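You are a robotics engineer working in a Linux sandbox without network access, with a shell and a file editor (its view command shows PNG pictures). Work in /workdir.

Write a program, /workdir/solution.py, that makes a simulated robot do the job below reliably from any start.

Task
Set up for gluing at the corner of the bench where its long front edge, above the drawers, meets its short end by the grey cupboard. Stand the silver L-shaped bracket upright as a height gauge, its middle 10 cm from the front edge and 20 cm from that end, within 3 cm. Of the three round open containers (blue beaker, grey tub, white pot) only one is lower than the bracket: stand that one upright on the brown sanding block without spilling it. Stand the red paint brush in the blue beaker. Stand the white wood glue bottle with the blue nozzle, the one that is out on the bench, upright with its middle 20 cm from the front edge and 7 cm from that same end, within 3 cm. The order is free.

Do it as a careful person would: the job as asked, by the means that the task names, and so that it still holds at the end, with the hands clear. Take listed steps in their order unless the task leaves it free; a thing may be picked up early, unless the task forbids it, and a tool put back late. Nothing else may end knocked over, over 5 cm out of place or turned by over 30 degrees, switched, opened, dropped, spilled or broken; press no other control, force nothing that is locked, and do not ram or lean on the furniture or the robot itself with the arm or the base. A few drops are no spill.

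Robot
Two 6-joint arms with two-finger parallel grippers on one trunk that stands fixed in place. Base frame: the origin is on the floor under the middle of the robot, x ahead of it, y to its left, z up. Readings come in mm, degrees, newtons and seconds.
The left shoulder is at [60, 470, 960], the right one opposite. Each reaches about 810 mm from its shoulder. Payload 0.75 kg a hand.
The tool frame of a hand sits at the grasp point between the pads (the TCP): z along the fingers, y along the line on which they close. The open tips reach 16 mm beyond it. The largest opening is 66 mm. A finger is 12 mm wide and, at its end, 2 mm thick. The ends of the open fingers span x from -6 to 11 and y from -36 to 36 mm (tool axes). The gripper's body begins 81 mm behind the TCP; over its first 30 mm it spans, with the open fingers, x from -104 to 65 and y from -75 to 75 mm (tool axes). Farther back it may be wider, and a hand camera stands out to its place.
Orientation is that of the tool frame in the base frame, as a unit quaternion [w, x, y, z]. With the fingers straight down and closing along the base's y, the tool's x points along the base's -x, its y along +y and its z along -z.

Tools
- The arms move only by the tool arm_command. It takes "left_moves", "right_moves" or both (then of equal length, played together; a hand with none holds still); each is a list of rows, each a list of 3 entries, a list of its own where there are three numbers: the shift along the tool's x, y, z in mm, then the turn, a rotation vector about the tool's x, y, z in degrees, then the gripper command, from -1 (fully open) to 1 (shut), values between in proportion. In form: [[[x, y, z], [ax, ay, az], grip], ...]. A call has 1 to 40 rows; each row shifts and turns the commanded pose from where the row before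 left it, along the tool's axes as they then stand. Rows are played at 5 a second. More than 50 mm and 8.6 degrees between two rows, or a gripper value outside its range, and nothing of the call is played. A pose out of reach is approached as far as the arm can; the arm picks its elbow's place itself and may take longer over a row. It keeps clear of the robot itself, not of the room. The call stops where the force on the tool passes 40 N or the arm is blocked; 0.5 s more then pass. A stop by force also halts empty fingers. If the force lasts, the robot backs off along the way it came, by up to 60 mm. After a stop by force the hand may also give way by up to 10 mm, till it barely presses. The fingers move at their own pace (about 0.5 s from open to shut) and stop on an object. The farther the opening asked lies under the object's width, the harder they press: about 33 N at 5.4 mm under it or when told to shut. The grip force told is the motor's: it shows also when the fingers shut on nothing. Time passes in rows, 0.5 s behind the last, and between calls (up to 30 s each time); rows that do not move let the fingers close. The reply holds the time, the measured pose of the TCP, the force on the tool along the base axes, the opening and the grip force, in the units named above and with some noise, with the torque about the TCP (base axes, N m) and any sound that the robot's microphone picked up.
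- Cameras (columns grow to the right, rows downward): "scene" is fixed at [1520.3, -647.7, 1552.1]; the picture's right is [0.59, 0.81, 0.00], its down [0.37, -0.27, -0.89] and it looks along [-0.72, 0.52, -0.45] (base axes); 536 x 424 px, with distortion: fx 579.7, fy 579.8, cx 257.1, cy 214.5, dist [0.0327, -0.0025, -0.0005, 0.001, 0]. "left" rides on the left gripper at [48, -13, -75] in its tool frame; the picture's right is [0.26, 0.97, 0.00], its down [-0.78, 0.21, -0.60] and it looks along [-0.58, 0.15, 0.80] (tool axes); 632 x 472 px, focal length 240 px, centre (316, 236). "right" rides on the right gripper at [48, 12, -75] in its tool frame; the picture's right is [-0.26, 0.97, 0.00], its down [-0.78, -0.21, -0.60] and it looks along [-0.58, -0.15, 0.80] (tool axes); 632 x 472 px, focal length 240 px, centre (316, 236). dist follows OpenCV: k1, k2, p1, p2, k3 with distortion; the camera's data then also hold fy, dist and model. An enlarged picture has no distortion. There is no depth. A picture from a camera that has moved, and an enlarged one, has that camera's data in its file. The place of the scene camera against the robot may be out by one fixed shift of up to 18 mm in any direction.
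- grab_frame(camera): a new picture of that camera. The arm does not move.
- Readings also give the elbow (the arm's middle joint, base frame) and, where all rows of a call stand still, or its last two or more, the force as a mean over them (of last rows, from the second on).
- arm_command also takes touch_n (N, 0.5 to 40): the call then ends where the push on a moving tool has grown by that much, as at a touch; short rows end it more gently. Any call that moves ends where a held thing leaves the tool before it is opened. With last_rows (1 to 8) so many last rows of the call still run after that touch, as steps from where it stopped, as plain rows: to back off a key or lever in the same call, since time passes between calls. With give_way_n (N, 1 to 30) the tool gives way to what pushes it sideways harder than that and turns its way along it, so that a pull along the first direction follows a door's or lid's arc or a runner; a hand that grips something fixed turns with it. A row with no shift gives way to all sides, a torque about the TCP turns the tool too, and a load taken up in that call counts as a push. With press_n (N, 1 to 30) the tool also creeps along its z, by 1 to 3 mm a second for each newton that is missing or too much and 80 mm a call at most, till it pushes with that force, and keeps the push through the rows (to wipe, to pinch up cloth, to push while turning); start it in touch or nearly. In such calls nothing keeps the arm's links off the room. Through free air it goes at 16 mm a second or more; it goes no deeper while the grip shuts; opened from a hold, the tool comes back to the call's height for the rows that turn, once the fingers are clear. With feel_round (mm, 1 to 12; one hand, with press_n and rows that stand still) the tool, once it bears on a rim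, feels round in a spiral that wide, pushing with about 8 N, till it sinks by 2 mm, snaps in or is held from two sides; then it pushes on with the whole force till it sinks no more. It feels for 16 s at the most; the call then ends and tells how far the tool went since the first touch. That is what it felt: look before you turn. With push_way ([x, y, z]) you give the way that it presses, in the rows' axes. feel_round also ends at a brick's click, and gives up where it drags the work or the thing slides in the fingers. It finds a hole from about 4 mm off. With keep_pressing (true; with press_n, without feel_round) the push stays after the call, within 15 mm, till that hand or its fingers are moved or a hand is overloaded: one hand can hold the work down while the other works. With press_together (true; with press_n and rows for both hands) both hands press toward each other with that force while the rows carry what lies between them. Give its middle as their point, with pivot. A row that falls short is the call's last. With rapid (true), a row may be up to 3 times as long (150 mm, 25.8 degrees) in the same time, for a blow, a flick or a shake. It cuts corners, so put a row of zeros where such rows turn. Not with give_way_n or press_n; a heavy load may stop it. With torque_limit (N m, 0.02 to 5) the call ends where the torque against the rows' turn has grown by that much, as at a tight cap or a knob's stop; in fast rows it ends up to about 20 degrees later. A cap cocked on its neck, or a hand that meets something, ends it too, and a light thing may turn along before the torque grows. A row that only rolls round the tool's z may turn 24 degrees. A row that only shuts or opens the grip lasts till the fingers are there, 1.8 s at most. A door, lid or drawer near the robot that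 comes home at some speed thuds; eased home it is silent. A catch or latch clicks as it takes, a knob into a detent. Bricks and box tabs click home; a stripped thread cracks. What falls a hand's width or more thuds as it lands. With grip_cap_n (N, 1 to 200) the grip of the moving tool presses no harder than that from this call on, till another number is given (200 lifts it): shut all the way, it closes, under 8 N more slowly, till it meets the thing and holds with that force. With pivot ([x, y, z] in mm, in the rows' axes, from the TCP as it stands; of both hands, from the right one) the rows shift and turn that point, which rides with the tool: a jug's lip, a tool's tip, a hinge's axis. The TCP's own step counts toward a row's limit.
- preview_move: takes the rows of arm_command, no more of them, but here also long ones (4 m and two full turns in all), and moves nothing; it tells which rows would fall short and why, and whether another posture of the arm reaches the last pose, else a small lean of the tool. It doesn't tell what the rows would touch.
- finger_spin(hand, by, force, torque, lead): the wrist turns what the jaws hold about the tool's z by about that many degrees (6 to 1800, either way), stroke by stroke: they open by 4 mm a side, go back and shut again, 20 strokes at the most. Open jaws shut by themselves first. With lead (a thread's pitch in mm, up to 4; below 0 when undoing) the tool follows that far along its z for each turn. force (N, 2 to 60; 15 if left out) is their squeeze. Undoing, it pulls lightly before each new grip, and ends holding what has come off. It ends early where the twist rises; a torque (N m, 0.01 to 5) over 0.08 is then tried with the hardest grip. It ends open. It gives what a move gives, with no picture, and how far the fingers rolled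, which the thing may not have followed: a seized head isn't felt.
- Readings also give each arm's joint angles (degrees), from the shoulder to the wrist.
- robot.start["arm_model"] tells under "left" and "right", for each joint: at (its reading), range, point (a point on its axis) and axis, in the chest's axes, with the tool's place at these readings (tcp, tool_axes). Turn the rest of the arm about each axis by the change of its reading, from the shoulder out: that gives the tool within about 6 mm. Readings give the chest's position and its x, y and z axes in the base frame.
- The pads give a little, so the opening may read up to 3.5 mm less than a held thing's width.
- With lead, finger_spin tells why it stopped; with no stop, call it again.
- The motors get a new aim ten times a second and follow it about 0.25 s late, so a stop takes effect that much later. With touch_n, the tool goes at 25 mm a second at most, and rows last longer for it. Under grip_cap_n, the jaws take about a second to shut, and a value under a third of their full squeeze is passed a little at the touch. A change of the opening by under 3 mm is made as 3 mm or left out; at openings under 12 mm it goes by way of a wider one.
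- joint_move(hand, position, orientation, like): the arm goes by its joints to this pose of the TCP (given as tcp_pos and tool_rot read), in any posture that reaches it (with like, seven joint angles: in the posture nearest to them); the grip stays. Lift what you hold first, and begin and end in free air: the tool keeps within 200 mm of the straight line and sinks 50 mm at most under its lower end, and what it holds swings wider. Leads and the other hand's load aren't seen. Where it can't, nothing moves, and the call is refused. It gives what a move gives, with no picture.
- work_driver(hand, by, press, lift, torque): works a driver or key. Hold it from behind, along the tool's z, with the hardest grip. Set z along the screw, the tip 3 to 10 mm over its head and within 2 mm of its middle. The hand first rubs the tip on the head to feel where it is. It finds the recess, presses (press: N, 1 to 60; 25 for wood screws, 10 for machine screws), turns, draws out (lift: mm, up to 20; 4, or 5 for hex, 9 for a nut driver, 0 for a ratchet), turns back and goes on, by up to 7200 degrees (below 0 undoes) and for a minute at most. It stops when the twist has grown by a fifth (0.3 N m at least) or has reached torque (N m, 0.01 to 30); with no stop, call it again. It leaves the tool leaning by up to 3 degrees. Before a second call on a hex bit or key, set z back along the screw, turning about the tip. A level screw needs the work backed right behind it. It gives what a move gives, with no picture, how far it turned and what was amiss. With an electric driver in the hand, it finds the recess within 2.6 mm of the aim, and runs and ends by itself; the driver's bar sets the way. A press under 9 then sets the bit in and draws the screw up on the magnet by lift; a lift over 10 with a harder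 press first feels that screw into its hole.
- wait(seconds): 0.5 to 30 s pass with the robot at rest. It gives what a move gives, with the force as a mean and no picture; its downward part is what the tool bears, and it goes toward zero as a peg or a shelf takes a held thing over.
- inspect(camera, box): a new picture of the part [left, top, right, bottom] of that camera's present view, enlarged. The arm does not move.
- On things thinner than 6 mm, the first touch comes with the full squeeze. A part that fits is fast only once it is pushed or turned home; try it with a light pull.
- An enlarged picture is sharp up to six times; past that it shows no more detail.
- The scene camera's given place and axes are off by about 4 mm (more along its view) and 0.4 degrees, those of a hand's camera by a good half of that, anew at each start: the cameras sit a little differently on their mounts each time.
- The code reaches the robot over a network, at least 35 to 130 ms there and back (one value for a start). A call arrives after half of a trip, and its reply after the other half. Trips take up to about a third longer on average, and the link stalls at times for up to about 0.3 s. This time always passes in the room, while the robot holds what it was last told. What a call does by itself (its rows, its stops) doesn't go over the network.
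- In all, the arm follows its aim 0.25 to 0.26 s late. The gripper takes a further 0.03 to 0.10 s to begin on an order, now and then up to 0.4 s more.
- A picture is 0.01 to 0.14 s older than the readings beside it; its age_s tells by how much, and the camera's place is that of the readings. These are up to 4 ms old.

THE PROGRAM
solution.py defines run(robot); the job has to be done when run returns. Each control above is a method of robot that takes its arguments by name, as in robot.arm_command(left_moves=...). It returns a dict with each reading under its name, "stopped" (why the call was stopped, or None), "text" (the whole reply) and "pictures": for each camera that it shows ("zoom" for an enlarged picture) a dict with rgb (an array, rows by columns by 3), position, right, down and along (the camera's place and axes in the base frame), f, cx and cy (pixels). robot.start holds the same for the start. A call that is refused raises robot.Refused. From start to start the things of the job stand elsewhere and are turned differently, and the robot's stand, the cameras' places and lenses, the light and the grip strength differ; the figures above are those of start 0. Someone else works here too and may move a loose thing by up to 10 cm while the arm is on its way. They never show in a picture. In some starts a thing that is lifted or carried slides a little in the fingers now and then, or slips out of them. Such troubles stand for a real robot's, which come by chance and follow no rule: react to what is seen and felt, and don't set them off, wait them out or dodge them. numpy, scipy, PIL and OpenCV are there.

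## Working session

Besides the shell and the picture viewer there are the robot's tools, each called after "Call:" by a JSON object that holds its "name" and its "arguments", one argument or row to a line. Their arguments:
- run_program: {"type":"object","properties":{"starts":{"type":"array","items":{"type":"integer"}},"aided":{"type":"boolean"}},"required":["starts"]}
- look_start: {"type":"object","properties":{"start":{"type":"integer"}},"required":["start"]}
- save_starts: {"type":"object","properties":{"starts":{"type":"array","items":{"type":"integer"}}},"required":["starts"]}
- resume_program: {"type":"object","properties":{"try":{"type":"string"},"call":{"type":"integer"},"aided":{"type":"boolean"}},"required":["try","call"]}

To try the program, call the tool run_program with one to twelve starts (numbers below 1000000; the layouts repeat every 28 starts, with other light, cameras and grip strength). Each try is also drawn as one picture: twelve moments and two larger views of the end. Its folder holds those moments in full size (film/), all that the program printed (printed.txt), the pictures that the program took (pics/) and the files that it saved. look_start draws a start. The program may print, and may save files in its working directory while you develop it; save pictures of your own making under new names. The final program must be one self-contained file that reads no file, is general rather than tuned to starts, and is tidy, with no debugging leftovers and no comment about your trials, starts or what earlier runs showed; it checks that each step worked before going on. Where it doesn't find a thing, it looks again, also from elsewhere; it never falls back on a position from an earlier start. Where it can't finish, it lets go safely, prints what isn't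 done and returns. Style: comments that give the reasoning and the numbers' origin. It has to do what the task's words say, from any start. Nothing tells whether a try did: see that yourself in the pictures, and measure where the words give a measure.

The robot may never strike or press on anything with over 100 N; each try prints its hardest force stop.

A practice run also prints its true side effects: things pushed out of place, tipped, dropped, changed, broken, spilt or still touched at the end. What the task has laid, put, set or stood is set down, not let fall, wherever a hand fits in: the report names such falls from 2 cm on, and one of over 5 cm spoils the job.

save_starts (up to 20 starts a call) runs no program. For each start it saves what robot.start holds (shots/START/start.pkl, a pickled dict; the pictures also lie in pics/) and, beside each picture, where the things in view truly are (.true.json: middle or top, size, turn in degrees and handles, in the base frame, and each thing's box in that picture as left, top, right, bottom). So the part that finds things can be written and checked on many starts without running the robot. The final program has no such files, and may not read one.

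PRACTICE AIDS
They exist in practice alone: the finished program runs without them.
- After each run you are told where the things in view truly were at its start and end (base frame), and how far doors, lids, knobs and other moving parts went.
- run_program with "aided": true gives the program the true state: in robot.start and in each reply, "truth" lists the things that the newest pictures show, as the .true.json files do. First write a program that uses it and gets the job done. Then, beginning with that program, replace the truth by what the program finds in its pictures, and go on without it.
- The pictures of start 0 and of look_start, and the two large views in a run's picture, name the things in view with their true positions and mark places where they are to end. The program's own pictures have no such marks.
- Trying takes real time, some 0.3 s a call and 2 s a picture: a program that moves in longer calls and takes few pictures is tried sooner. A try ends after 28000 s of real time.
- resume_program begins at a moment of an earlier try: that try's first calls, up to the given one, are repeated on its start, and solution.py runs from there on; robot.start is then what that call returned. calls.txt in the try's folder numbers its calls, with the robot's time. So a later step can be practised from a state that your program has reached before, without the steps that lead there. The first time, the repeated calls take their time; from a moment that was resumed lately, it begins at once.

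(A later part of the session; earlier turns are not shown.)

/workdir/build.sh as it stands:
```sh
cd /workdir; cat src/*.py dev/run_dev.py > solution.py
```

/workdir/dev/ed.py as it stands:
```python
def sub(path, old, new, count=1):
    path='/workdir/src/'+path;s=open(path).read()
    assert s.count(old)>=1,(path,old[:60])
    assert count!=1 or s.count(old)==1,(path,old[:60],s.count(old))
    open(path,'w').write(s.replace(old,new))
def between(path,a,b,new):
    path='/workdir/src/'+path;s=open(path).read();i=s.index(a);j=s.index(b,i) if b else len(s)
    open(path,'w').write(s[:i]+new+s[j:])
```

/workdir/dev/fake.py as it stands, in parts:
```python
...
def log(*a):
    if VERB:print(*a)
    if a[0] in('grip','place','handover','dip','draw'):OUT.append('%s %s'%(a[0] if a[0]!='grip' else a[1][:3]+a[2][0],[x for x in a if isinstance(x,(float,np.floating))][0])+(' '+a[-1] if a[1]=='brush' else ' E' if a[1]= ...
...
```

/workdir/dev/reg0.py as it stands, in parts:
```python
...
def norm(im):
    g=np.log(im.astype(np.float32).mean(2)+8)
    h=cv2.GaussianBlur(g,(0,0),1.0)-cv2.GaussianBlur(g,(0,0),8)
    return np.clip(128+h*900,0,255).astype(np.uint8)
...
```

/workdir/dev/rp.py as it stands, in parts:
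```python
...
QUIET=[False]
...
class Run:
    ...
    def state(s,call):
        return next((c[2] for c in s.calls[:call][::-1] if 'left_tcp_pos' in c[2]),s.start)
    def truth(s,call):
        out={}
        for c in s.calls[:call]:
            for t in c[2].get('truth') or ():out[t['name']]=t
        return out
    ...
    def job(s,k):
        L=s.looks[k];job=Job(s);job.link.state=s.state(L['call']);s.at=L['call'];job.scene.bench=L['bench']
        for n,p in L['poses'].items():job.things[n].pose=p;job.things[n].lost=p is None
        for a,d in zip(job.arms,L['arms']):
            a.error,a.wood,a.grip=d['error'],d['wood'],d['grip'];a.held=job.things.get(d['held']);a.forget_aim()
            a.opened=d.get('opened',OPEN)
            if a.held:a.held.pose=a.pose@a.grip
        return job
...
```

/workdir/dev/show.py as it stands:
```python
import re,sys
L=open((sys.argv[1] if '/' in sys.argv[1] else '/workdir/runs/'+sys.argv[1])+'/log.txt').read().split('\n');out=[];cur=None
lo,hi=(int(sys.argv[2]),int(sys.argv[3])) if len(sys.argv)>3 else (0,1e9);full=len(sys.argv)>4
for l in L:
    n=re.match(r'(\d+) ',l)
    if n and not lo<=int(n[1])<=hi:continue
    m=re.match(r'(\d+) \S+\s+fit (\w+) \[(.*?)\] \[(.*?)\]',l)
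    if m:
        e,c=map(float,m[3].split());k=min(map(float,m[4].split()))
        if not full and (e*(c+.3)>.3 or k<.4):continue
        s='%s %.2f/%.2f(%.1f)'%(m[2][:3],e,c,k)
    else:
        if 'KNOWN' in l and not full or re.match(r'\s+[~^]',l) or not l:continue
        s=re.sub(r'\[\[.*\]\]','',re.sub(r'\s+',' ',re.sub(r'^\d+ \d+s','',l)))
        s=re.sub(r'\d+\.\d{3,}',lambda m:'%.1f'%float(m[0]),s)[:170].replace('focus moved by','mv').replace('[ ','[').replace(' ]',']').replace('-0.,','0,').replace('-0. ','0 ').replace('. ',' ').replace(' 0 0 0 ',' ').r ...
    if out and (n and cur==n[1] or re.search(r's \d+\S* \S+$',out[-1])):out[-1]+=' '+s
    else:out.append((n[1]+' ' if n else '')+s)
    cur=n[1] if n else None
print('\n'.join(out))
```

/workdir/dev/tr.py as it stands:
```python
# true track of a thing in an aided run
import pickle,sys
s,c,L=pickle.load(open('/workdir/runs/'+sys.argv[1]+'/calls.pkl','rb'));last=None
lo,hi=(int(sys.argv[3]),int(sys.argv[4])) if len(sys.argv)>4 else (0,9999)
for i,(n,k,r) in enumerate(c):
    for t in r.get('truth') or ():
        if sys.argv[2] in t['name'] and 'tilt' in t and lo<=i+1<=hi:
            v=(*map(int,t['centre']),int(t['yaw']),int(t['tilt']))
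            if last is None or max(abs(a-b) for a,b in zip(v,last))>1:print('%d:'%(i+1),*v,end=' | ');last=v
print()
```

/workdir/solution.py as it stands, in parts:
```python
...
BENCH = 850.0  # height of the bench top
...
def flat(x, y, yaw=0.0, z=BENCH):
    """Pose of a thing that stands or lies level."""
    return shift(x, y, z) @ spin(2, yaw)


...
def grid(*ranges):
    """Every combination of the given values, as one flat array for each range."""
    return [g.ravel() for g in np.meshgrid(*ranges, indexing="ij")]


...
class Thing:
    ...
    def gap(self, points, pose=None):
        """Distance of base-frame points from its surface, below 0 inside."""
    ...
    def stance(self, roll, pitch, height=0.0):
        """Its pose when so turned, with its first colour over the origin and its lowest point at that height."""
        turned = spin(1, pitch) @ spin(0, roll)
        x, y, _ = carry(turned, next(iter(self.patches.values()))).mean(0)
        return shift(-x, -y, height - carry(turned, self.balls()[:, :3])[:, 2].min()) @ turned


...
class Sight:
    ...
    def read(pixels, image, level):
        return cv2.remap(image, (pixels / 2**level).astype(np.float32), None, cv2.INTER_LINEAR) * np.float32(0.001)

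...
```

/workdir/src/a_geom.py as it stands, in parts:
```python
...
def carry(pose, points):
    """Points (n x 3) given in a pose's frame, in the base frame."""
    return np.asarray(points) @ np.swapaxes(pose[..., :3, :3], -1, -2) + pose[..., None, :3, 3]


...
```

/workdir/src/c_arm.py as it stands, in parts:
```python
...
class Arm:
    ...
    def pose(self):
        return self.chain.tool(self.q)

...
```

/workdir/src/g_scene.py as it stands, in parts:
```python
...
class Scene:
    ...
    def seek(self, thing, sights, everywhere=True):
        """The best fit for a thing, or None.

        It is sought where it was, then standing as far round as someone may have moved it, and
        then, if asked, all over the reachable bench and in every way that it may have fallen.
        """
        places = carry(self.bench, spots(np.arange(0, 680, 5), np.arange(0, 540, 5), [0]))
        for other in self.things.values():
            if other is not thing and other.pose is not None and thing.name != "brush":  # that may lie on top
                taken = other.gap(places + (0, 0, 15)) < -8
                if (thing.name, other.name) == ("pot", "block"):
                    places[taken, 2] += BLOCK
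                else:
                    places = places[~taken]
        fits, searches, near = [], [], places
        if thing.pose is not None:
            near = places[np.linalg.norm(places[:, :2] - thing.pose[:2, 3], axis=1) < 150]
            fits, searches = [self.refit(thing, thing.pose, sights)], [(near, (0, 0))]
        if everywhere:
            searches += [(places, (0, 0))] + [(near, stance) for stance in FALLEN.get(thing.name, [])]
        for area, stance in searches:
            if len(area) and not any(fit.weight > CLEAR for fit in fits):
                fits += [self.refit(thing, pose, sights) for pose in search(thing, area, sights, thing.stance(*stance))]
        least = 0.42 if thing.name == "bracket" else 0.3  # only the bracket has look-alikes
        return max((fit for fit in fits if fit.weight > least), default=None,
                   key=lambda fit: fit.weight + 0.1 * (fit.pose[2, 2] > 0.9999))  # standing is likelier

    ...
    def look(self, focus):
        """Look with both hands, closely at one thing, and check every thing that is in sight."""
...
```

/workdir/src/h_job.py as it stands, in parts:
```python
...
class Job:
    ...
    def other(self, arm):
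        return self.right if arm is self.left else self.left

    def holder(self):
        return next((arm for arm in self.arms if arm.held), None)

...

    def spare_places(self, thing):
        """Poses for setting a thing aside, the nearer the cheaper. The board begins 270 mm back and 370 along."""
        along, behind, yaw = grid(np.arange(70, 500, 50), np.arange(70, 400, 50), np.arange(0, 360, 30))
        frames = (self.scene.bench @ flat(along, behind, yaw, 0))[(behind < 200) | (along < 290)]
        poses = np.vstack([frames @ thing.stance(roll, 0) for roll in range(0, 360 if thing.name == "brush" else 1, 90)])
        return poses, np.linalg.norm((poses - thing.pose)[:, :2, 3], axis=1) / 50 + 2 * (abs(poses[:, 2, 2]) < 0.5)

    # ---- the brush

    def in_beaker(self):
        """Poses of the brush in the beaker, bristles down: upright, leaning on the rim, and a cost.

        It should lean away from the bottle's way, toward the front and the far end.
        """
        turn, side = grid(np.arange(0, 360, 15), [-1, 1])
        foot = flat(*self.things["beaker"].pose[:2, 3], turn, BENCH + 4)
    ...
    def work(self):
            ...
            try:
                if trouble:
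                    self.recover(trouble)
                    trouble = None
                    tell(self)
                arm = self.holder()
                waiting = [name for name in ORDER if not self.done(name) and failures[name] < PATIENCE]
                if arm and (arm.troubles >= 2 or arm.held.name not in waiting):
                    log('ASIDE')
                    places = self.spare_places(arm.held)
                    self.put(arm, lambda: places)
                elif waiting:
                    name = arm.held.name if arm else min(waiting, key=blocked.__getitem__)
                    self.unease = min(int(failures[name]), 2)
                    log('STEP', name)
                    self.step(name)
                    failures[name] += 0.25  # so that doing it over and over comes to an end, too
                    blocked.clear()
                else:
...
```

```bash
cd /workdir; cat > /tmp/e.py <<'E'
exec(open('/workdir/dev/ed.py').read())
sub('g_scene.py','taken = other.gap(places + (0, 0, 15)) < -8','taken = other.gap(places + (0, 0, 15)) < 8')
sub('h_job.py','''                    log('ASIDE')
''','''                    log('ASIDE')
                    arm.troubles = 0  # if there is no room for that, it goes on with the grip as it is
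''')
between('h_job.py','    def spare_places','    # ---- the brush','''    def spare_places(self, thing):
        """Poses for setting a thing aside, the nearer the cheaper. The board begins 270 mm back and 370 along.

        The brush may go on any side, and 10 mm short of the bench if the finger tips stand out beyond it.
        """
        along, behind, yaw = grid(np.arange(70, 500, 50), np.arange(70, 400, 50), np.arange(0, 360, 30))
        frames = (self.scene.bench @ flat(along, behind, yaw, 0))[(behind < 200) | (along < 290)]
        stances = zip(*grid([0, 90, 180, 270], [0], [0, 10])) if thing.name == "brush" else [(0, 0)]
        poses = np.vstack([frames @ thing.stance(*stance) for stance in stances])
        return poses, (np.linalg.norm((poses - thing.pose)[:, :2, 3], axis=1) / 50 + (poses[:, 2, 3] - BENCH) / 8)

''')
E
python3 /tmp/e.py; sh build.sh; python3 -c "import ast;ast.parse(open('/workdir/solution.py').read())"; cat dev/fake.py
```

```text
# kinematic stand-in robot + truth scene: exercises the planning without the simulator
exec(open('/workdir/dev/off.py').read().split("if __name__")[0])
import traceback
VERB=os.environ.get('V')
def log(*a):
    if VERB:print(*a)
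    if a[0] in('grip','place','handover','dip','draw'):OUT.append('%s %s'%(a[0] if a[0]!='grip' else a[1][:3]+a[2][0],[x for x in a if isinstance(x,(float,np.floating))][0])+(' '+a[-1] if a[1]=='brush' else ' E' if a[1]=='bracket' and a[0]=='grip' and a[4]>40 else ''))
class Fake:
    Refused=KeyboardInterrupt
    def __init__(s,n):
        s.start=pickle.load(open(f'/workdir/shots/{n}/start.pkl','rb'));s.state=dict(s.start);s.state['stopped']=None;s.arms={}
    def arm_command(s,**k):
        for side,arm in s.arms.items():
            if side+'_moves' in k:
                rows=k[side+'_moves'];q=arm.aim-arm.lead(arm.aim,arm.way);q=arm.aim-arm.lead(q,arm.way);s.state=dict(s.state);s.state['clock']+=.5+len(rows)/5
                s.state[side+'_joint angles']=np.insert(q,2,0);s.state[side+'_tcp_pos']=arm.chain.tool(q)[:3,3];s.state[side+'_grip_width']=max(arm.asked,15)
        return s.state
GRIPS={k:Grip(v[0],0,99) for k,v in GRIPS.items()}
for n in map(int,sys.argv[1:]):
    OUT=[];r=Fake(n);job=Job(r);r.arms={a.side:a for a in job.arms};tr=start_truth(n);t0=time.time()
    c=np.array(tr['workbench top']['top'][:2]);job.scene.bench=flat(*c,-45)@shift(-900,-400)
    for t in job.things.values():t.pose=job.scene.bench@shift(319,218) if t.name=='tub' else tpose(tr,t.name)
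    for t in job.things.values():t.lost=False
    def look(f):
        for a in job.arms:
            if a.held:a.held.pose=a.pose@a.grip
    job.scene.look=look
    try:
        for a in job.arms[::-1]:job.rest(a)
        for name in ORDER:job.step(name)
    except Trouble as e:OUT.append('!! '+str(e))
    print(n,'%.0fs cpu %.0f'%(r.state['clock'],time.time()-t0),' | '.join(OUT),flush=True)
```

Call:
{"name": "run_program", "arguments": {
  "starts": [21,22,23,24,25,26,27,28,32,36],
  "aided": true
}}

```text
start 21: the program ran to its end; ended at 520 s after 426 calls; force stops 0; side effects: none; picture: runs/017_start21/film.png
truly, at the start (base frame, mm): angle bracket middle [479.0, 262.0, 880.0], turned -150.0 degrees; workbench top top [1168.0, -246.0, 850.0], turned -135.0 degrees; glue pot middle [433.0, 184.0, 870.0], turned 36.0 degrees; sanding block middle [338.0, 136.0, 865.0], turned -43.0 degrees; paint brush middle [689.0, -127.0, 857.0], turned -143.0 degrees; water beaker middle [566.0, 177.0, 890.0], turned 99.0 degrees; glue bottle middle [609.0, 347.0, 937.0], turned 34.0 degrees
truly, at the end (base frame, mm): angle bracket middle [461.0, 35.0, 880.0], turned 180.0 degrees; workbench top top [1168.0, -246.0, 850.0], turned -135.0 degrees; glue pot middle [342.0, 138.0, 900.0], turned 16.0 degrees; sanding block middle [338.0, 136.0, 865.0], turned -43.0 degrees; paint brush middle [561.0, 168.0, 942.0], turned -63.0 degrees; water beaker middle [561.0, 167.0, 890.0], turned 96.0 degrees; glue bottle middle [442.0, 200.0, 937.0], turned -6.0 degrees; drawer box right wheel middle [416.0, 577.0, 842.0], turned to 0.0 degrees (shut 0.0, open 360.0)
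truly, parts that move: drawer box right wheel turns from 0 (shut) to 360 (open) degrees: 0 at the start, 0 to 0 on the way, 0 at the end; mirror panel turns from 0 (shut) to 50 (open) degrees: 0 at the start, 0 to 0 on the way, 0 at the end; left bench drawer slides from 0 (shut) to 380 (open) mm: 0 at the start, 0 to 0 on the way, 0 at the end; mirror light key slides from 0 (shut) to 3 (open) mm: -0 at the start, -0 to -0 on the way, -0 at the end
done|['bracket', 'pot', 'brush', 'bottle']|201 bottle is no longer seen in its place|299 brush has moved|306 no way to grip brush

start 22: the program ran to its end; ended at 436 s after 319 calls; force stops 0; side effects: none; picture: runs/017_start22/film.png
truly, at the start (base frame, mm): angle bracket middle [499.0, 233.0, 880.0], turned -35.0 degrees; workbench top top [1168.0, -317.0, 850.0], turned -135.0 degrees; glue pot middle [443.0, 96.0, 870.0], turned 125.0 degrees; sanding block middle [320.0, 36.0, 865.0], turned 19.0 degrees; paint brush middle [671.0, -189.0, 857.0], turned -49.0 degrees; water beaker middle [582.0, 93.0, 890.0], turned 97.0 degrees; glue bottle middle [638.0, 175.0, 937.0], turned -26.0 degrees; glue tub middle [629.0, -35.0, 893.0], turned -135.0 degrees; drawer box right wheel middle [416.0, 506.0, 842.0], turned to 0.0 degrees (shut 0.0, open 360.0)
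truly, at the end (base frame, mm): angle bracket middle [462.0, -37.0, 880.0], turned -92.0 degrees; workbench top top [1168.0, -317.0, 850.0], turned -135.0 degrees; glue pot middle [322.0, 40.0, 900.0], turned 106.0 degrees; sanding block middle [320.0, 36.0, 865.0], turned 19.0 degrees; paint brush middle [575.0, 71.0, 936.0], turned 72.0 degrees; water beaker middle [582.0, 93.0, 890.0], turned 97.0 degrees; glue bottle middle [443.0, 130.0, 937.0], turned -58.0 degrees; drawer box right wheel middle [416.0, 506.0, 842.0], turned to 0.0 degrees (shut 0.0, open 360.0); glue tub middle [629.0, -35.0, 893.0], turned -135.0 degrees; frontless drawer box middle [424.0, 707.0, 863.0], turned -135.0 degrees
truly, parts that move: drawer box right wheel turns from 0 (shut) to 360 (open) degrees: 0 at the start, 0 to 0 on the way, 0 at the end; mirror panel turns from 0 (shut) to 50 (open) degrees: 0 at the start, 0 to 0 on the way, 0 at the end; mirror light key slides from 0 (shut) to 3 (open) mm: -0 at the start, -0 to -0 on the way, -0 at the end
done|['bracket', 'pot', 'brush', 'bottle']|76 bracket has moved

start 23: the program ran to its end; ended at 371 s after 293 calls; force stops 0; side effects: none; picture: runs/017_start23/film.png
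truly, at the start (base frame, mm): angle bracket middle [526.0, 218.0, 880.0], turned -119.0 degrees; workbench top top [1168.0, -246.0, 850.0], turned -135.0 degrees; glue pot middle [414.0, 190.0, 870.0], turned 55.0 degrees; sanding block middle [313.0, 104.0, 865.0], turned -134.0 degrees; paint brush middle [613.0, -190.0, 857.0], turned -43.0 degrees; water beaker middle [596.0, 144.0, 890.0], turned 163.0 degrees; glue bottle middle [645.0, 267.0, 937.0], turned -40.0 degrees; glue tub middle [629.0, 35.0, 893.0], turned -135.0 degrees
truly, at the end (base frame, mm): angle bracket middle [463.0, 34.0, 880.0], turned -135.0 degrees; workbench top top [1168.0, -246.0, 850.0], turned -135.0 degrees; glue pot middle [316.0, 110.0, 900.0], turned 25.0 degrees; sanding block middle [313.0, 104.0, 865.0], turned -134.0 degrees; paint brush middle [609.0, 124.0, 936.0], turned 121.0 degrees; water beaker middle [596.0, 144.0, 890.0], turned 163.0 degrees; glue bottle middle [440.0, 202.0, 937.0], turned -86.0 degrees; drawer box right wheel middle [416.0, 577.0, 842.0], turned to 0.0 degrees (shut 0.0, open 360.0)
truly, parts that move: drawer box right wheel turns from 0 (shut) to 360 (open) degrees: 0 at the start, 0 to 0 on the way, 0 at the end; mirror panel turns from 0 (shut) to 50 (open) degrees: 0 at the start, 0 to 0 on the way, 0 at the end; left bench drawer slides from 0 (shut) to 380 (open) mm: 0 at the start, 0 to 0 on the way, 0 at the end; mirror light key slides from 0 (shut) to 3 (open) mm: -0 at the start, -0 to -0 on the way, -0 at the end
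done|['bracket', 'pot', 'brush', 'bottle']

start 24: the program ran to its end; ended at 388 s after 305 calls; force stops 0; side effects: none; picture: runs/017_start24/film.png
truly, at the start (base frame, mm): angle bracket middle [494.0, 245.0, 880.0], turned 49.0 degrees; workbench top top [1168.0, -317.0, 850.0], turned -135.0 degrees; glue pot middle [419.0, 118.0, 870.0], turned 50.0 degrees; sanding block middle [334.0, 45.0, 865.0], turned 1.0 degrees; paint brush middle [579.0, -224.0, 857.0], turned 142.0 degrees; water beaker middle [526.0, 38.0, 890.0], turned 149.0 degrees; glue bottle middle [660.0, 169.0, 937.0], turned 141.0 degrees; glue tub middle [629.0, -35.0, 893.0], turned -135.0 degrees; drawer box right wheel middle [416.0, 506.0, 842.0], turned to 0.0 degrees (shut 0.0, open 360.0)
truly, at the end (base frame, mm): angle bracket middle [463.0, -39.0, 880.0], turned 15.0 degrees; workbench top top [1168.0, -317.0, 850.0], turned -135.0 degrees; glue pot middle [337.0, 38.0, 900.0], turned 30.0 degrees; sanding block middle [334.0, 44.0, 865.0], turned 1.0 degrees; paint brush middle [513.0, 19.0, 936.0], turned 55.0 degrees; water beaker middle [526.0, 38.0, 890.0], turned 149.0 degrees; glue bottle middle [441.0, 129.0, 937.0], turned 100.0 degrees; drawer box right wheel middle [416.0, 506.0, 842.0], turned to 0.0 degrees (shut 0.0, open 360.0); glue tub middle [629.0, -35.0, 893.0], turned -135.0 degrees; frontless drawer box middle [424.0, 707.0, 863.0], turned -135.0 degrees
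truly, parts that move: drawer box right wheel turns from 0 (shut) to 360 (open) degrees: 0 at the start, 0 to 0 on the way, 0 at the end; mirror panel turns from 0 (shut) to 50 (open) degrees: 0 at the start, 0 to 0 on the way, 0 at the end; left bench drawer slides from 0 (shut) to 380 (open) mm: 0 at the start, 0 to 0 on the way, 0 at the end; mirror light key slides from 0 (shut) to 3 (open) mm: -0 at the start, -0 to -0 on the way, -0 at the end
done|['bracket', 'pot', 'brush', 'bottle']|163 brush has moved

start 25: the program ran to its end; ended at 398 s after 305 calls; force stops 0; side effects: none; picture: runs/017_start25/film.png
truly, at the start (base frame, mm): angle bracket middle [528.0, 182.0, 880.0], turned 171.0 degrees; workbench top top [1203.0, -352.0, 850.0], turned -135.0 degrees; glue pot middle [450.0, 127.0, 870.0], turned -141.0 degrees; sanding block middle [388.0, 32.0, 865.0], turned 133.0 degrees; paint brush middle [711.0, -233.0, 857.0], turned 132.0 degrees; water beaker middle [544.0, 29.0, 890.0], turned 117.0 degrees; glue bottle middle [651.0, 172.0, 937.0], turned 20.0 degrees; right cam lock middle [280.0, 659.0, 892.0], turned to 0.0 degrees (shut 0.0, open 185.0); hand vacuum power button middle [280.0, 877.0, 952.0], slid to -0.0 (shut 0.0, open 2.0); hand vacuum middle [214.0, 923.0, 876.0], turned -35.0 degrees; frontless drawer box middle [460.0, 672.0, 863.0], turned -135.0 degrees; drawer box right wheel middle [451.0, 471.0, 842.0], turned to 0.0 degrees (shut 0.0, open 360.0)
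truly, at the end (base frame, mm): angle bracket middle [490.0, -74.0, 880.0], turned -120.0 degrees; workbench top top [1203.0, -352.0, 850.0], turned -135.0 degrees; glue pot middle [390.0, 31.0, 900.0], turned -151.0 degrees; sanding block middle [388.0, 32.0, 865.0], turned 133.0 degrees; paint brush middle [530.0, 10.0, 936.0], turned 54.0 degrees; water beaker middle [544.0, 29.0, 890.0], turned 117.0 degrees; glue bottle middle [478.0, 93.0, 937.0], turned 21.0 degrees; drawer box right wheel middle [451.0, 471.0, 842.0], turned to 0.0 degrees (shut 0.0, open 360.0); glue tub middle [665.0, -71.0, 893.0], turned -135.0 degrees; frontless drawer box middle [460.0, 672.0, 863.0], turned -135.0 degrees
truly, parts that move: right cam lock turns from 0 (shut) to 185 (open) degrees: 0 at the start, 0 to 0 on the way, 0 at the end; hand vacuum power button slides from 0 (shut) to 2 (open) mm: -0 at the start, -0 to -0 on the way, -0 at the end; drawer box right wheel turns from 0 (shut) to 360 (open) degrees: 0 at the start, 0 to 0 on the way, 0 at the end; mirror panel turns from 0 (shut) to 50 (open) degrees: 0 at the start, 0 to 0 on the way, 0 at the end; mirror light key slides from 0 (shut) to 3 (open) mm: -0 at the start, -0 to -0 on the way, -0 at the end; left bench drawer slides from 0 (shut) to 380 (open) mm: 0 at the start, 0 to 0 on the way, 0 at the end
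done|['bracket', 'pot', 'brush', 'bottle']

start 26: the program ran to its end; ended at 322 s after 258 calls; force stops 0; side effects: none; picture: runs/017_start26/film.png
truly, at the start (base frame, mm): angle bracket middle [481.0, 214.0, 880.0], turned 112.0 degrees; workbench top top [1168.0, -317.0, 850.0], turned -135.0 degrees; glue pot middle [411.0, 127.0, 870.0], turned -147.0 degrees; sanding block middle [335.0, 48.0, 865.0], turned -32.0 degrees; paint brush middle [531.0, -186.0, 857.0], turned -35.0 degrees; water beaker middle [535.0, 74.0, 890.0], turned 72.0 degrees; glue bottle middle [677.0, 163.0, 937.0], turned -88.0 degrees; drawer box right wheel middle [416.0, 506.0, 842.0], turned to 0.0 degrees (shut 0.0, open 360.0); glue tub middle [629.0, -35.0, 893.0], turned -135.0 degrees
truly, at the end (base frame, mm): angle bracket middle [464.0, -34.0, 880.0], turned 59.0 degrees; workbench top top [1168.0, -317.0, 850.0], turned -135.0 degrees; glue pot middle [341.0, 46.0, 900.0], turned -166.0 degrees; sanding block middle [335.0, 48.0, 865.0], turned -32.0 degrees; paint brush middle [531.0, 51.0, 936.0], turned 77.0 degrees; water beaker middle [535.0, 74.0, 890.0], turned 72.0 degrees; glue bottle middle [442.0, 131.0, 937.0], turned -133.0 degrees; drawer box right wheel middle [416.0, 506.0, 842.0], turned to 0.0 degrees (shut 0.0, open 360.0); glue tub middle [629.0, -35.0, 893.0], turned -135.0 degrees
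truly, parts that move: drawer box right wheel turns from 0 (shut) to 360 (open) degrees: 0 at the start, 0 to 0 on the way, 0 at the end; mirror panel turns from 0 (shut) to 50 (open) degrees: 0 at the start, 0 to 0 on the way, 0 at the end; mirror light key slides from 0 (shut) to 3 (open) mm: -0 at the start, -0 to -0 on the way, -0 at the end
done|['bracket', 'pot', 'brush', 'bottle']

start 27: the program ran to its end; ended at 427 s after 340 calls; force stops 0; side effects: none; picture: runs/017_start27/film.png
truly, at the start (base frame, mm): angle bracket middle [495.0, 198.0, 880.0], turned -135.0 degrees; workbench top top [1168.0, -317.0, 850.0], turned -135.0 degrees; glue pot middle [403.0, 136.0, 870.0], turned -141.0 degrees; sanding block middle [355.0, 4.0, 865.0], turned 120.0 degrees; paint brush middle [643.0, -173.0, 857.0], turned -133.0 degrees; water beaker middle [520.0, 27.0, 890.0], turned 26.0 degrees; glue bottle middle [596.0, 254.0, 937.0], turned 120.0 degrees; hand vacuum power button middle [244.0, 912.0, 952.0], slid to -0.0 (shut 0.0, open 2.0); frontless drawer box middle [424.0, 707.0, 863.0], turned -135.0 degrees; hand vacuum middle [179.0, 958.0, 876.0], turned -35.0 degrees; drawer box right wheel middle [416.0, 506.0, 842.0], turned to 0.0 degrees (shut 0.0, open 360.0); glue tub middle [629.0, -35.0, 893.0], turned -135.0 degrees
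truly, at the end (base frame, mm): angle bracket middle [465.0, -35.0, 880.0], turned -90.0 degrees; workbench top top [1168.0, -317.0, 850.0], turned -135.0 degrees; glue pot middle [354.0, 4.0, 900.0], turned -152.0 degrees; sanding block middle [355.0, 4.0, 865.0], turned 119.0 degrees; paint brush middle [512.0, 6.0, 936.0], turned 71.0 degrees; water beaker middle [519.0, 27.0, 890.0], turned 26.0 degrees; glue bottle middle [444.0, 129.0, 937.0], turned 95.0 degrees; drawer box right wheel middle [416.0, 506.0, 842.0], turned to 0.0 degrees (shut 0.0, open 360.0); glue tub middle [629.0, -35.0, 893.0], turned -135.0 degrees; frontless drawer box middle [424.0, 707.0, 863.0], turned -135.0 degrees
truly, parts that move: hand vacuum power button slides from 0 (shut) to 2 (open) mm: -0 at the start, -0 to -0 on the way, -0 at the end; drawer box right wheel turns from 0 (shut) to 360 (open) degrees: 0 at the start, 0 to 0 on the way, 0 at the end; mirror panel turns from 0 (shut) to 50 (open) degrees: 0 at the start, 0 to 0 on the way, 0 at the end; mirror light key slides from 0 (shut) to 3 (open) mm: -0 at the start, -0 to -0 on the way, -0 at the end
done|['bracket', 'pot', 'brush', 'bottle']|190 bottle is no longer seen in its place

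start 28: the program ran to its end; ended at 393 s after 298 calls; force stops 0; side effects: none; picture: runs/017_start28/film.png
truly, at the start (base frame, mm): angle bracket middle [585.0, 124.0, 880.0], turned 30.0 degrees; workbench top top [1203.0, -352.0, 850.0], turned -135.0 degrees; glue pot middle [436.0, 97.0, 870.0], turned -128.0 degrees; sanding block middle [368.0, -50.0, 865.0], turned -46.0 degrees; paint brush middle [747.0, -239.0, 857.0], turned -160.0 degrees; water beaker middle [617.0, 30.0, 890.0], turned -103.0 degrees; glue bottle middle [694.0, 148.0, 937.0], turned -33.0 degrees; drawer box right wheel middle [451.0, 471.0, 842.0], turned to 0.0 degrees (shut 0.0, open 360.0)
truly, at the end (base frame, mm): angle bracket middle [499.0, -72.0, 880.0], turned 15.0 degrees; workbench top top [1203.0, -352.0, 850.0], turned -135.0 degrees; glue pot middle [372.0, -49.0, 900.0], turned -128.0 degrees; sanding block middle [368.0, -50.0, 865.0], turned -46.0 degrees; paint brush middle [612.0, 9.0, 936.0], turned 77.0 degrees; water beaker middle [617.0, 30.0, 890.0], turned -103.0 degrees; glue bottle middle [475.0, 93.0, 937.0], turned -19.0 degrees; drawer box right wheel middle [451.0, 471.0, 842.0], turned to 0.0 degrees (shut 0.0, open 360.0); glue tub middle [665.0, -71.0, 893.0], turned -135.0 degrees; frontless drawer box middle [460.0, 672.0, 863.0], turned -135.0 degrees
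truly, parts that move: drawer box right wheel turns from 0 (shut) to 360 (open) degrees: 0 at the start, 0 to 0 on the way, 0 at the end; mirror panel turns from 0 (shut) to 50 (open) degrees: 0 at the start, 0 to 0 on the way, 0 at the end; mirror light key slides from 0 (shut) to 3 (open) mm: -0 at the start, -0 to -0 on the way, -0 at the end
done|['bracket', 'pot', 'brush', 'bottle']

start 32: the program ran to its end; ended at 335 s after 260 calls; force stops 0; side effects: none; picture: runs/017_start32/film.png
truly, at the start (base frame, mm): angle bracket middle [522.0, 243.0, 880.0], turned 121.0 degrees; workbench top top [1168.0, -246.0, 850.0], turned -135.0 degrees; glue pot middle [433.0, 178.0, 870.0], turned 87.0 degrees; sanding block middle [325.0, 116.0, 865.0], turned 43.0 degrees; paint brush middle [624.0, -120.0, 857.0], turned -22.0 degrees; water beaker middle [537.0, 83.0, 890.0], turned 36.0 degrees; glue bottle middle [586.0, 326.0, 937.0], turned 17.0 degrees; glue tub middle [629.0, 35.0, 893.0], turned -135.0 degrees; drawer box right wheel middle [416.0, 577.0, 842.0], turned to 0.0 degrees (shut 0.0, open 360.0)
truly, at the end (base frame, mm): angle bracket middle [462.0, 38.0, 880.0], turned 89.0 degrees; workbench top top [1168.0, -246.0, 850.0], turned -135.0 degrees; glue pot middle [325.0, 120.0, 900.0], turned 68.0 degrees; sanding block middle [325.0, 116.0, 865.0], turned 43.0 degrees; paint brush middle [533.0, 60.0, 936.0], turned 80.0 degrees; water beaker middle [537.0, 83.0, 890.0], turned 36.0 degrees; glue bottle middle [443.0, 201.0, 937.0], turned -12.0 degrees; drawer box right wheel middle [416.0, 577.0, 842.0], turned to 0.0 degrees (shut 0.0, open 360.0)
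truly, parts that move: drawer box right wheel turns from 0 (shut) to 360 (open) degrees: 0 at the start, 0 to 0 on the way, 0 at the end; mirror panel turns from 0 (shut) to 50 (open) degrees: 0 at the start, 0 to 0 on the way, 0 at the end; mirror light key slides from 0 (shut) to 3 (open) mm: -0 at the start, -0 to -0 on the way, -0 at the end; left bench drawer slides from 0 (shut) to 380 (open) mm: 0 at the start, 0 to 0 on the way, 0 at the end
done|['bracket', 'pot', 'brush', 'bottle']

start 36: the program ran to its end; ended at 373 s after 300 calls; force stops 0; side effects: none; picture: runs/017_start36/film.png
truly, at the start (base frame, mm): angle bracket middle [516.0, 246.0, 880.0], turned -66.0 degrees; workbench top top [1168.0, -317.0, 850.0], turned -135.0 degrees; glue pot middle [419.0, 140.0, 870.0], turned 137.0 degrees; sanding block middle [348.0, 57.0, 865.0], turned 99.0 degrees; paint brush middle [657.0, -262.0, 857.0], turned -137.0 degrees; water beaker middle [511.0, 46.0, 890.0], turned 164.0 degrees; glue bottle middle [705.0, 118.0, 937.0], turned 42.0 degrees; glue tub middle [629.0, -35.0, 893.0], turned -135.0 degrees; drawer box right wheel middle [416.0, 506.0, 842.0], turned to 0.0 degrees (shut 0.0, open 360.0)
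truly, at the end (base frame, mm): angle bracket middle [464.0, -35.0, 880.0], turned -90.0 degrees; workbench top top [1168.0, -317.0, 850.0], turned -135.0 degrees; glue pot middle [348.0, 51.0, 900.0], turned 131.0 degrees; sanding block middle [348.0, 57.0, 865.0], turned 99.0 degrees; paint brush middle [492.0, 34.0, 936.0], turned 85.0 degrees; water beaker middle [494.0, 57.0, 890.0], turned 166.0 degrees; glue bottle middle [439.0, 126.0, 937.0], turned -18.0 degrees; drawer box right wheel middle [416.0, 506.0, 842.0], turned to 0.0 degrees (shut 0.0, open 360.0); glue tub middle [629.0, -35.0, 893.0], turned -135.0 degrees; frontless drawer box middle [424.0, 707.0, 863.0], turned -135.0 degrees
truly, parts that move: drawer box right wheel turns from 0 (shut) to 360 (open) degrees: 0 at the start, 0 to 0 on the way, 0 at the end; mirror panel turns from 0 (shut) to 50 (open) degrees: 0 at the start, 0 to 0 on the way, 0 at the end; mirror light key slides from 0 (shut) to 3 (open) mm: -0 at the start, -0 to -0 on the way, -0 at the end; left bench drawer slides from 0 (shut) to 380 (open) mm: 0 at the start, 0 to 0 on the way, 0 at the end
done|['bracket', 'pot', 'brush', 'bottle']|221 brush has slid in fingers|237 brush has moved
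```

```bash
cd /workdir; cp solution.py sol_v4.py; export OMP_NUM_THREADS=1 OPENBLAS_NUM_THREADS=1; python3 dev/tr.py 017_start36 'water beaker'; python3 dev/tr.py 017_start36 'paint brush' 150 260; python3 dev/show.py 017_start36 160 262; echo; python3 dev/tr.py 017_start21 'water beaker';  python3 dev/tr.py 017_start21 'paint brush' 150 400; python3 dev/tr.py 017_start21 'glue bottle' 0 300; python3 dev/show.py 017_start21 150 390
```

```text
1: 511 46 890 164 0 | 229: 490 58 890 168 0 | 230: 493 56 891 167 1 | 
150: 657 -262 857 -137 0 | 177: 652 -262 857 -136 0 | 178: 655 -260 869 -136 2 | 179: 659 -263 875 -136 3 | 184: 495 -137 922 -103 33 | 190: 494 -137 924 -103 34 | 202: 494 -137 926 -103 34 | 216: 515 38 1024 -60 87 | 217: 513 42 1029 -63 87 | 222: 512 53 1042 81 92 | 223: 510 52 1039 99 92 | 228: 507 55 1025 131 92 | 229: 501 59 945 147 92 | 230: 497 39 941 97 107 | 231: 497 38 940 95 108 | 232: 492 34 936 85 113 | 
162 mv [1 0.9 0.9]
163 s 28 1.5 mv [-0.2 0.5 0.6]
170 s 0 3.8 mv [0 0 0.2]
176 closed 20.0 32.9 [-3.8 0.6 -0.2 0.2 -1 0.1]
183 in hand [-4.7 1.2 -2.9 -1.4 6 4.5] gap 7.2 handover 1.05 [290 70 90.] [21 40 71 63 75 -76.]
188 bru 0.29/0.72(0.6) bru 0.21/0.32(0.7) in hand [-1.2 2 -1.7 -1.1 3.2 0.3] gap 7.3 grip brush left 0.13 36 [58 44 60 -53 34 -32.] at -66 side 90 pitch 25
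192 s 70.0 0.9 in hand [0.1 -0.6 -2.1 -1.3 3.7 -0.5] gap 7.9
197 s 28 1.4 in hand [1.5 -0.9 -1.7 2.9 2 -2.4] gap 8.5
202 s 0 1.1 in hand [-0.4 0 -1.1 0.3 1.3 -0.2] gap 8.7
207 closed 9.6 33.0 [0.6 0.5 -0.2 -0.5 0.4 -0.7]
213 in hand [-3.7 2.1 -6.5 -2.7 5.8 1.9] gap -5.5
215 dip left 0.08
221 in hand [6.5 5.3 9.3 2.4 -5 4.2] gap -3.8 TROUBLE Moved the brush has slid in the fingers STEP brush dip left 0.08
227 in hand [0.8 1 -0.8 2.3 0.2 0.3] gap -4.5 mv [-1.9 3.5 0.]
231 down [3.1 1.9 -1 -0.3 1.2 0.5] [5.8, -9.6, 10.3]
237 refound brush [-0.1 -13.2 2.1 0.7 4.9 -2.7] TROUBLE Moved the brush has moved STEP bottle
244 mv [0.9 1.7 -0.6] grip bottle left 0.2 54 [20 48 60 99 31 -107.] at -3 side 0 pitch -20
247 s 70.0 0.6 mv [-1.9 -2.8 -1.4]
253 s 28 1.1 mv [-0.5 -3.9 1.3]
258 s 0 1.4 mv [0.4 0.8 0.6]

1: 566 177 890 99 0 | 287: 565 175 891 99 3 | 288: 564 174 892 99 5 | 289: 563 171 893 99 8 | 290: 562 168 894 99 8 | 291: 560 166 890 97 0 | 292: 563 164 892 97 5 | 293: 561 166 890 96 0 | 
150: 689 -127 857 -143 0 | 176: 688 -125 857 -145 1 | 177: 684 -126 857 -145 1 | 178: 686 -125 867 -145 0 | 179: 688 -124 877 -145 1 | 184: 546 -56 962 -92 37 | 185: 543 -55 956 -91 36 | 186: 544 -56 954 -92 38 | 190: 543 -56 952 -93 39 | 191: 543 -56 950 -92 39 | 202: 542 -56 948 -92 39 | 206: 541 -55 946 -92 39 | 222: 541 -55 944 -92 39 | 247: 466 137 946 -105 15 | 248: 464 137 935 -105 14 | 254: 463 136 930 -105 14 | 266: 462 136 928 -105 14 | 272: 462 136 926 -105 14 | 278: 461 136 924 -105 14 | 281: 571 117 1019 -27 97 | 282: 568 167 1021 -87 95 | 287: 565 165 1017 -96 95 | 289: 563 163 1015 -96 97 | 290: 563 163 1009 -101 97 | 291: 568 165 943 -103 94 | 292: 574 148 942 135 82 | 293: 572 151 941 124 78 | 294: 566 149 941 102 78 | 295: 561 168 942 -63 90 | 
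1: 609 347 937 34 0 | 
154 mv [1.6 -0.9 -0.8] grip brush right 4.4 59.0 [27 49 59 11 33 -17.] at 30 side 0 pitch -40
157 s 70.0 1.4 mv [-3.8 0.4 1.6]
163 s 28 1.0 mv [0 -0.3 -1.4]
170 s 0 4.0 mv [0.2 -0.1 -0.3]
176 closed 39.6 25.8 [-4.5 2 -0.7 -0.1 -1.1 0.]
183 in hand [-0.6 -0.9 1.9 -2.3 1.2 -0.3] gap 5.4 handover 1.06 [340 70 130.] [39 34 60 4 56 -69.]
189 in hand [-0.6 0 -3.2 1.1 -4.4 0.5] gap 6.2 grip brush left 0.15 46 [43 39 64 6 34 133.] at -53 side 0 pitch 10
192 s 70.0 1.6 in hand [1.4 -0.5 0.3 -0.5 -1.1 -0.6] gap 5.1
197 s 28 0.4 in hand [0.5 -0.6 -0.3 0.2 -1 0.] gap 5.3 bot 0.23/0.17(0.7) bot 0.23/0.17(0.7) bot 0.02/0.48(0.4) bot 0.02/0.54(0.5) bot 0.05/0.47(0.4) bot 0.02/0.57(0.5) DOUBT bottle TROUBLE Trouble the bottle is no longer seen in its place
246 blo 0.23/0.64(2.4) blo 0.23/0.64(2.4) blo 0.25/0.11(3.6) STEP brush handover 1.13 [150 140 90.] [50 43 65 59 26 -70.]
252 in hand [-1.6 0.5 -2.2 0.2 -1.5 -0.3] gap 6.6 grip brush left 0.15 46 [22 24 78 25 76 -88.] at -64 side 0 pitch 40
254 s 70.0 1.3 in hand [-0.9 0.9 -1.5 0.7 -1.1 -0.] gap 6.8
261 s 28 1.1 in hand [-0.7 -0.4 -0.7 0.4 -0.8 -0.3] gap 6.5
266 s 0 1.4 in hand [-0.9 1.3 -0.3 -0.8 -0.3 0.8] gap 6.6
271 closed 23.0 25.7 [-0.5 0.6 -1.1 -0.2 0.2 0.9]
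277 in hand [0.4 -1.2 -0.3 0.2 0.2 -1.1] gap -0.8
280 dip left 0.74
286 in hand [-0.3 -2.9 -6.4 -1.2 3.9 -1.5] gap 0.6 mv [-1.8 0.5 0.]
293 down [9.8 4.1 -9.1 0.5 1.5 0.7] [-2.2, -3.9, 22.1]
299 refound brush [2 12.7 6.9 4.5 20 3.3] TROUBLE Moved the brush has moved
300 STEP brush
306 mv [1.1 -3.9 6.4 -7.5 1.4 0.4] TROUBLE Blocked no way to grip the brush
368 blo 0.32/0.60(2.4) blo 0.32/0.60(2.4) STEP bottle
372 mv [-0.7 1.6 2.3] grip bottle left 0.01 54 [-7 23 96 84 58 -113.] at 1 side 0 pitch 9
374 s 70.0 4.6 mv [-0.9 0.7 -1.]
379 s 28 0.7 mv [0.4 -0.7 1.3]
384 s 0 1.1 mv [-0.5 0.5 -0.6]
389 closed 29.0 25.9 [-0.6 1.7 1.7 -0.2 0.1 -0.2]
```

```bash
cd /workdir; export OMP_NUM_THREADS=1 OPENBLAS_NUM_THREADS=1; python3 dev/rp.py 017_start21 | grep -E " 2[6-9][0-9] "; python3 dev/rp.py 017_start36 | grep -E " 2[0-3][0-9] "; cat dev/t5.py
```

```text
26 look 261 brush [None, 'brush']
27 look 266 brush [None, 'brush']
28 look 273 brush ['brush', None]
29 look 282 beaker ['brush', None]
30 look 295 brush [None, None]
23 look 202 brush [None, 'brush']
24 look 209 brush ['brush', None]
25 look 217 beaker ['brush', None]
26 look 223 beaker ['brush', None]
27 look 233 brush [None, None]
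exec(open('/workdir/dev/rp.py').read().split("if __name__")[0])
# usage: run thing mm look...
r=Run(sys.argv[1]);ims=[]
for c in map(int,sys.argv[4:]):
    k=min(range(len(r.looks)),key=lambda k:abs(r.looks[k]['call']-c));job=r.job(k);t=job.things[sys.argv[2]];at=carry(t.pose,t.balls()[:,:3]).mean(0)
    for v in r.views(job,k)[-2:]:ims.append(draw(v,[(t,t.pose,(0,255,0))],at,min(1260,span(v,at,float(sys.argv[3]))),400))
save(ims,'o.png')
```

```bash
cd /workdir; export OMP_NUM_THREADS=1 OPENBLAS_NUM_THREADS=1; python3 dev/t5.py 017_start21 brush 300 273 282; cp o.png o1.png;  python3 dev/t5.py 017_start36 brush 300 217 223; python3 -c "
import cv2,numpy as np
cv2.imwrite('o.png',np.vstack([cv2.imread('o1.png'),cv2.imread('o.png')]))"; sed -n 280,296p runs/017_start21/calls.txt | cut -c1-160
```

```text
280 349.9 s arm_command
281 358.9 s arm_command
282 361.3 s arm_command
283 361.3 s grab_frame
284 361.4 s inspect
285 361.5 s grab_frame
286 361.5 s inspect
287 362.9 s arm_command
288 363.6 s arm_command
289 364.5 s arm_command
290 365.2 s arm_command
291 368.6 s arm_command
292 373.4 s arm_command
293 375.9 s arm_command
294 377.1 s arm_command
295 380.3 s arm_command
296 380.3 s grab_frame
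```

View /workdir/o.png

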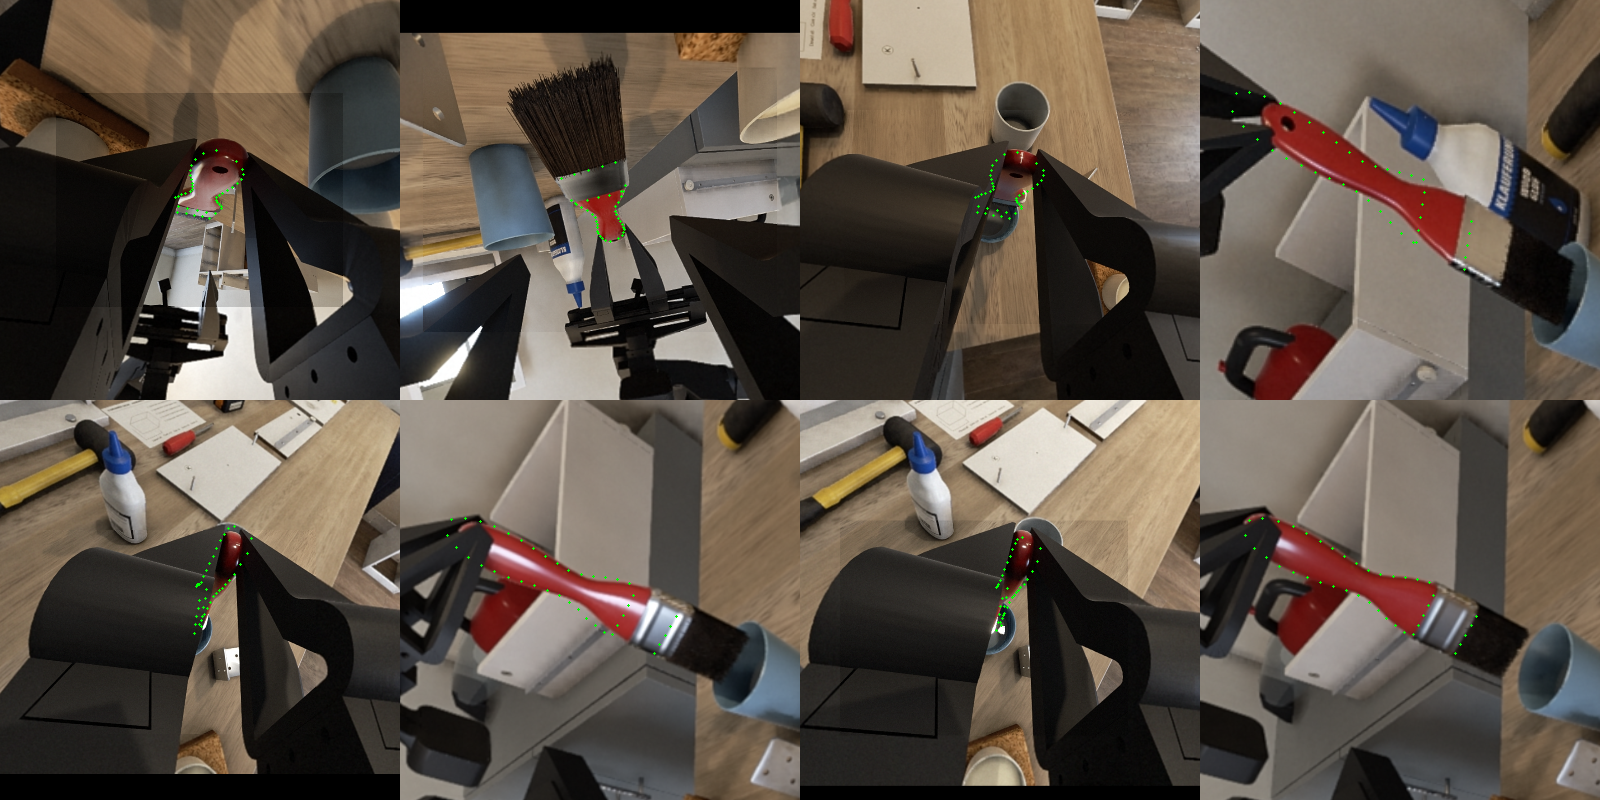

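```bash
cd /workdir; export OMP_NUM_THREADS=1 OPENBLAS_NUM_THREADS=1; cat > dev/dips.py <<'E'
# per dip: error of (brush - beaker) estimate, and tracking of the tool while going down
exec(open('/workdir/dev/rp.py').read().split("if __name__")[0])
QUIET[0]=True
for run in sys.argv[1:]:
    r=Run(run)
    ks=[k for k,L in enumerate(r.looks) if L['focus']=='beaker' and any(a['held']=='brush' for a in L['arms'])]
    if not ks:continue
    k=ks[-1];job=r.job(k);arm=job.holder();b,c=job.things['brush'],job.things['beaker']
    try:job.scene.look(c)
    except Trouble as e:print(e)
    call=r.at;tr=r.truth(call);est=carry(b.pose,[(0,0,6.5)])[0]-c.pose[:3,3]-(0,0,40);tru=np.subtract(tr['paint brush']['centre'],tr['water beaker']['centre'])
    R=b.pose[:3,:3];out=[]
    for i in range(call+1,r.looks[k+1]['call']-1):
        job.link.state=r.state(i);p=arm.pose@arm.grip;f=carry(p,[(88,0,6.5)])[0]-c.pose[:3,3];t=r.truth(i)
        out.append('%d,%d@%d'%(*(f@R)[1:],f[2])+('*%d'%np.linalg.norm(np.subtract(t['water beaker']['centre'],tr['water beaker']['centre'])) if np.linalg.norm(np.subtract(t['water beaker']['centre'],tr['water beaker']['centre']))>1.5 else ''))
    print(run[-11:],arm.side[0],'true-est (long,wide,thick)',((tru-est)@R).round(),*out,flush=True)
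E
python3 dev/dips.py runs/017_* > a.txt & python3 dev/dips.py runs/016_start{7,10,14,15,16,18,19,20} > b.txt; wait; cat a.txt b.txt
```

```text
017_start21 l true-est (long,wide,thick) [18.  7. -7.] -2,-5@96*2 -1,-5@95*4 -1,-2@93*7 -2,0@88*10 -3,-8@22*12 0,-7@24*13 1,-7@16*12
017_start22 l true-est (long,wide,thick) [ 2. -1. -1.] -6,1@99 -5,0@95 -7,1@90 -5,-1@90 -1,0@14 1,0@7 2,2@6
017_start23 l true-est (long,wide,thick) [ 4.  3. -3.] 0,-6@94 0,0@12 -1,0@7 0,3@6
017_start24 l true-est (long,wide,thick) [ 3. -1. -2.] -5,-4@92 -8,-3@91 -5,-1@92 1,3@16 0,-1@8 1,0@7
017_start25 l true-est (long,wide,thick) [ 2. -1. -1.] -3,2@94 0,0@10 0,0@5 1,0@5
017_start26 r true-est (long,wide,thick) [ 3. -1.  2.] 1,-1@94 2,0@10 1,-1@9 1,-1@8
017_start27 l true-est (long,wide,thick) [ 4. -2. -1.] -7,-2@91 0,0@15 -1,0@9 2,1@8
017_start28 l true-est (long,wide,thick) [ 3. -2.  1.] 0,-1@97 2,0@91 -1,0@10 0,1@7 -1,0@6
017_start32 r true-est (long,wide,thick) [1. 1. 1.] 0,1@94 0,3@90 3,1@9 0,0@6 1,0@6
017_start36 l true-est (long,wide,thick) [ 6. -5. -8.] -4,0@91 0,0@11*24 1,-1@8*20 4,1@6*19
/016_start7 l true-est (long,wide,thick) [ 1.  1. -1.] -3,1@94 -2,0@96 0,-1@93 0,0@90 0,2@13 -1,0@6 2,0@6
016_start10 l true-est (long,wide,thick) [ 4.  1. -5.] 0,-2@93 1,1@15 -2,1@14 -1,4@13
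016_start14 l true-est (long,wide,thick) [2. 3. 1.] 0,5@96 0,5@93 0,0@12 1,0@6 0,-4@4
016_start15 l true-est (long,wide,thick) [2. 0. 0.] 0,-2@93 0,0@95 0,-1@93 2,1@11 -1,-2@7 0,0@4
016_start16 l true-est (long,wide,thick) [-2.  0.  2.] -1,2@92 -2,-1@18 0,0@6 0,-2@4
016_start18 r true-est (long,wide,thick) [1. 2. 2.] 0,0@91 1,1@10 2,1@5*3 1,0@5*2
016_start19 l true-est (long,wide,thick) [ 3. -1. -0.] -5,1@93 0,0@11 0,0@8 1,0@7
016_start20 l true-est (long,wide,thick) [2. 1. 1.] -1,1@91 0,-1@8 1,-1@7 2,0@5
```

```bash
cd /workdir; export OMP_NUM_THREADS=1 OPENBLAS_NUM_THREADS=1; python3 dev/show.py 017_start27 184 192; python3 dev/show.py 017_start24 150 170;  python3 dev/tr.py 017_start24 'paint brush' 0 175; python3 dev/t5.py 017_start21 bottle 300 197; cp o.png o1.png;  python3 dev/t5.py 017_start27 bottle 300 186; python3 -c "
import cv2,numpy as np
cv2.imwrite('o.png',np.hstack([cv2.imread('o1.png'),cv2.imread('o.png')]))"
```

```text
184 in hand [-1.2 3.8 -1.9 -1.2 2.1 1.5] gap 6.3 grip brush left 0.12 36 [58 43 61 -79 28 129.] at -51 side 90 pitch 25
186 s 70.0 4.8 in hand [1.7 1.9 -0.2 -1.8 -1.2 3.4] gap 6.1 bot 0.09/0.26(0.7) bot 0.09/0.26(0.7) bot 0.05/0.40(0.6) bot 0.11/0.37(0.6) bot 0.06/0.43(0.7) DOUBT bottle TROUBLE Trouble the bottle is no longer seen in its place
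152 mv [0.1 0.2 0.3] grip brush right 3.6 39.0 [19 51 46 6 74 55.] at -44 side 10 pitch -0
154 s 70.0 5.5 mv [1.5 -0.8 0.3]
159 s 28 1.7 bru 0.10/0.11(1.5) bru 0.10/0.11(1.5) refound brush [20.8 -46.7 -2.] TROUBLE Moved the brush has moved STEP brush
169 mv [2.6 1.5 1.1] grip brush right 4.56 34.0 [39 51 55 -42 66 94.] at -24 side 5 pitch -40
1: 579 -224 857 142 0 | 159: 589 -174 857 140 0 | 
```

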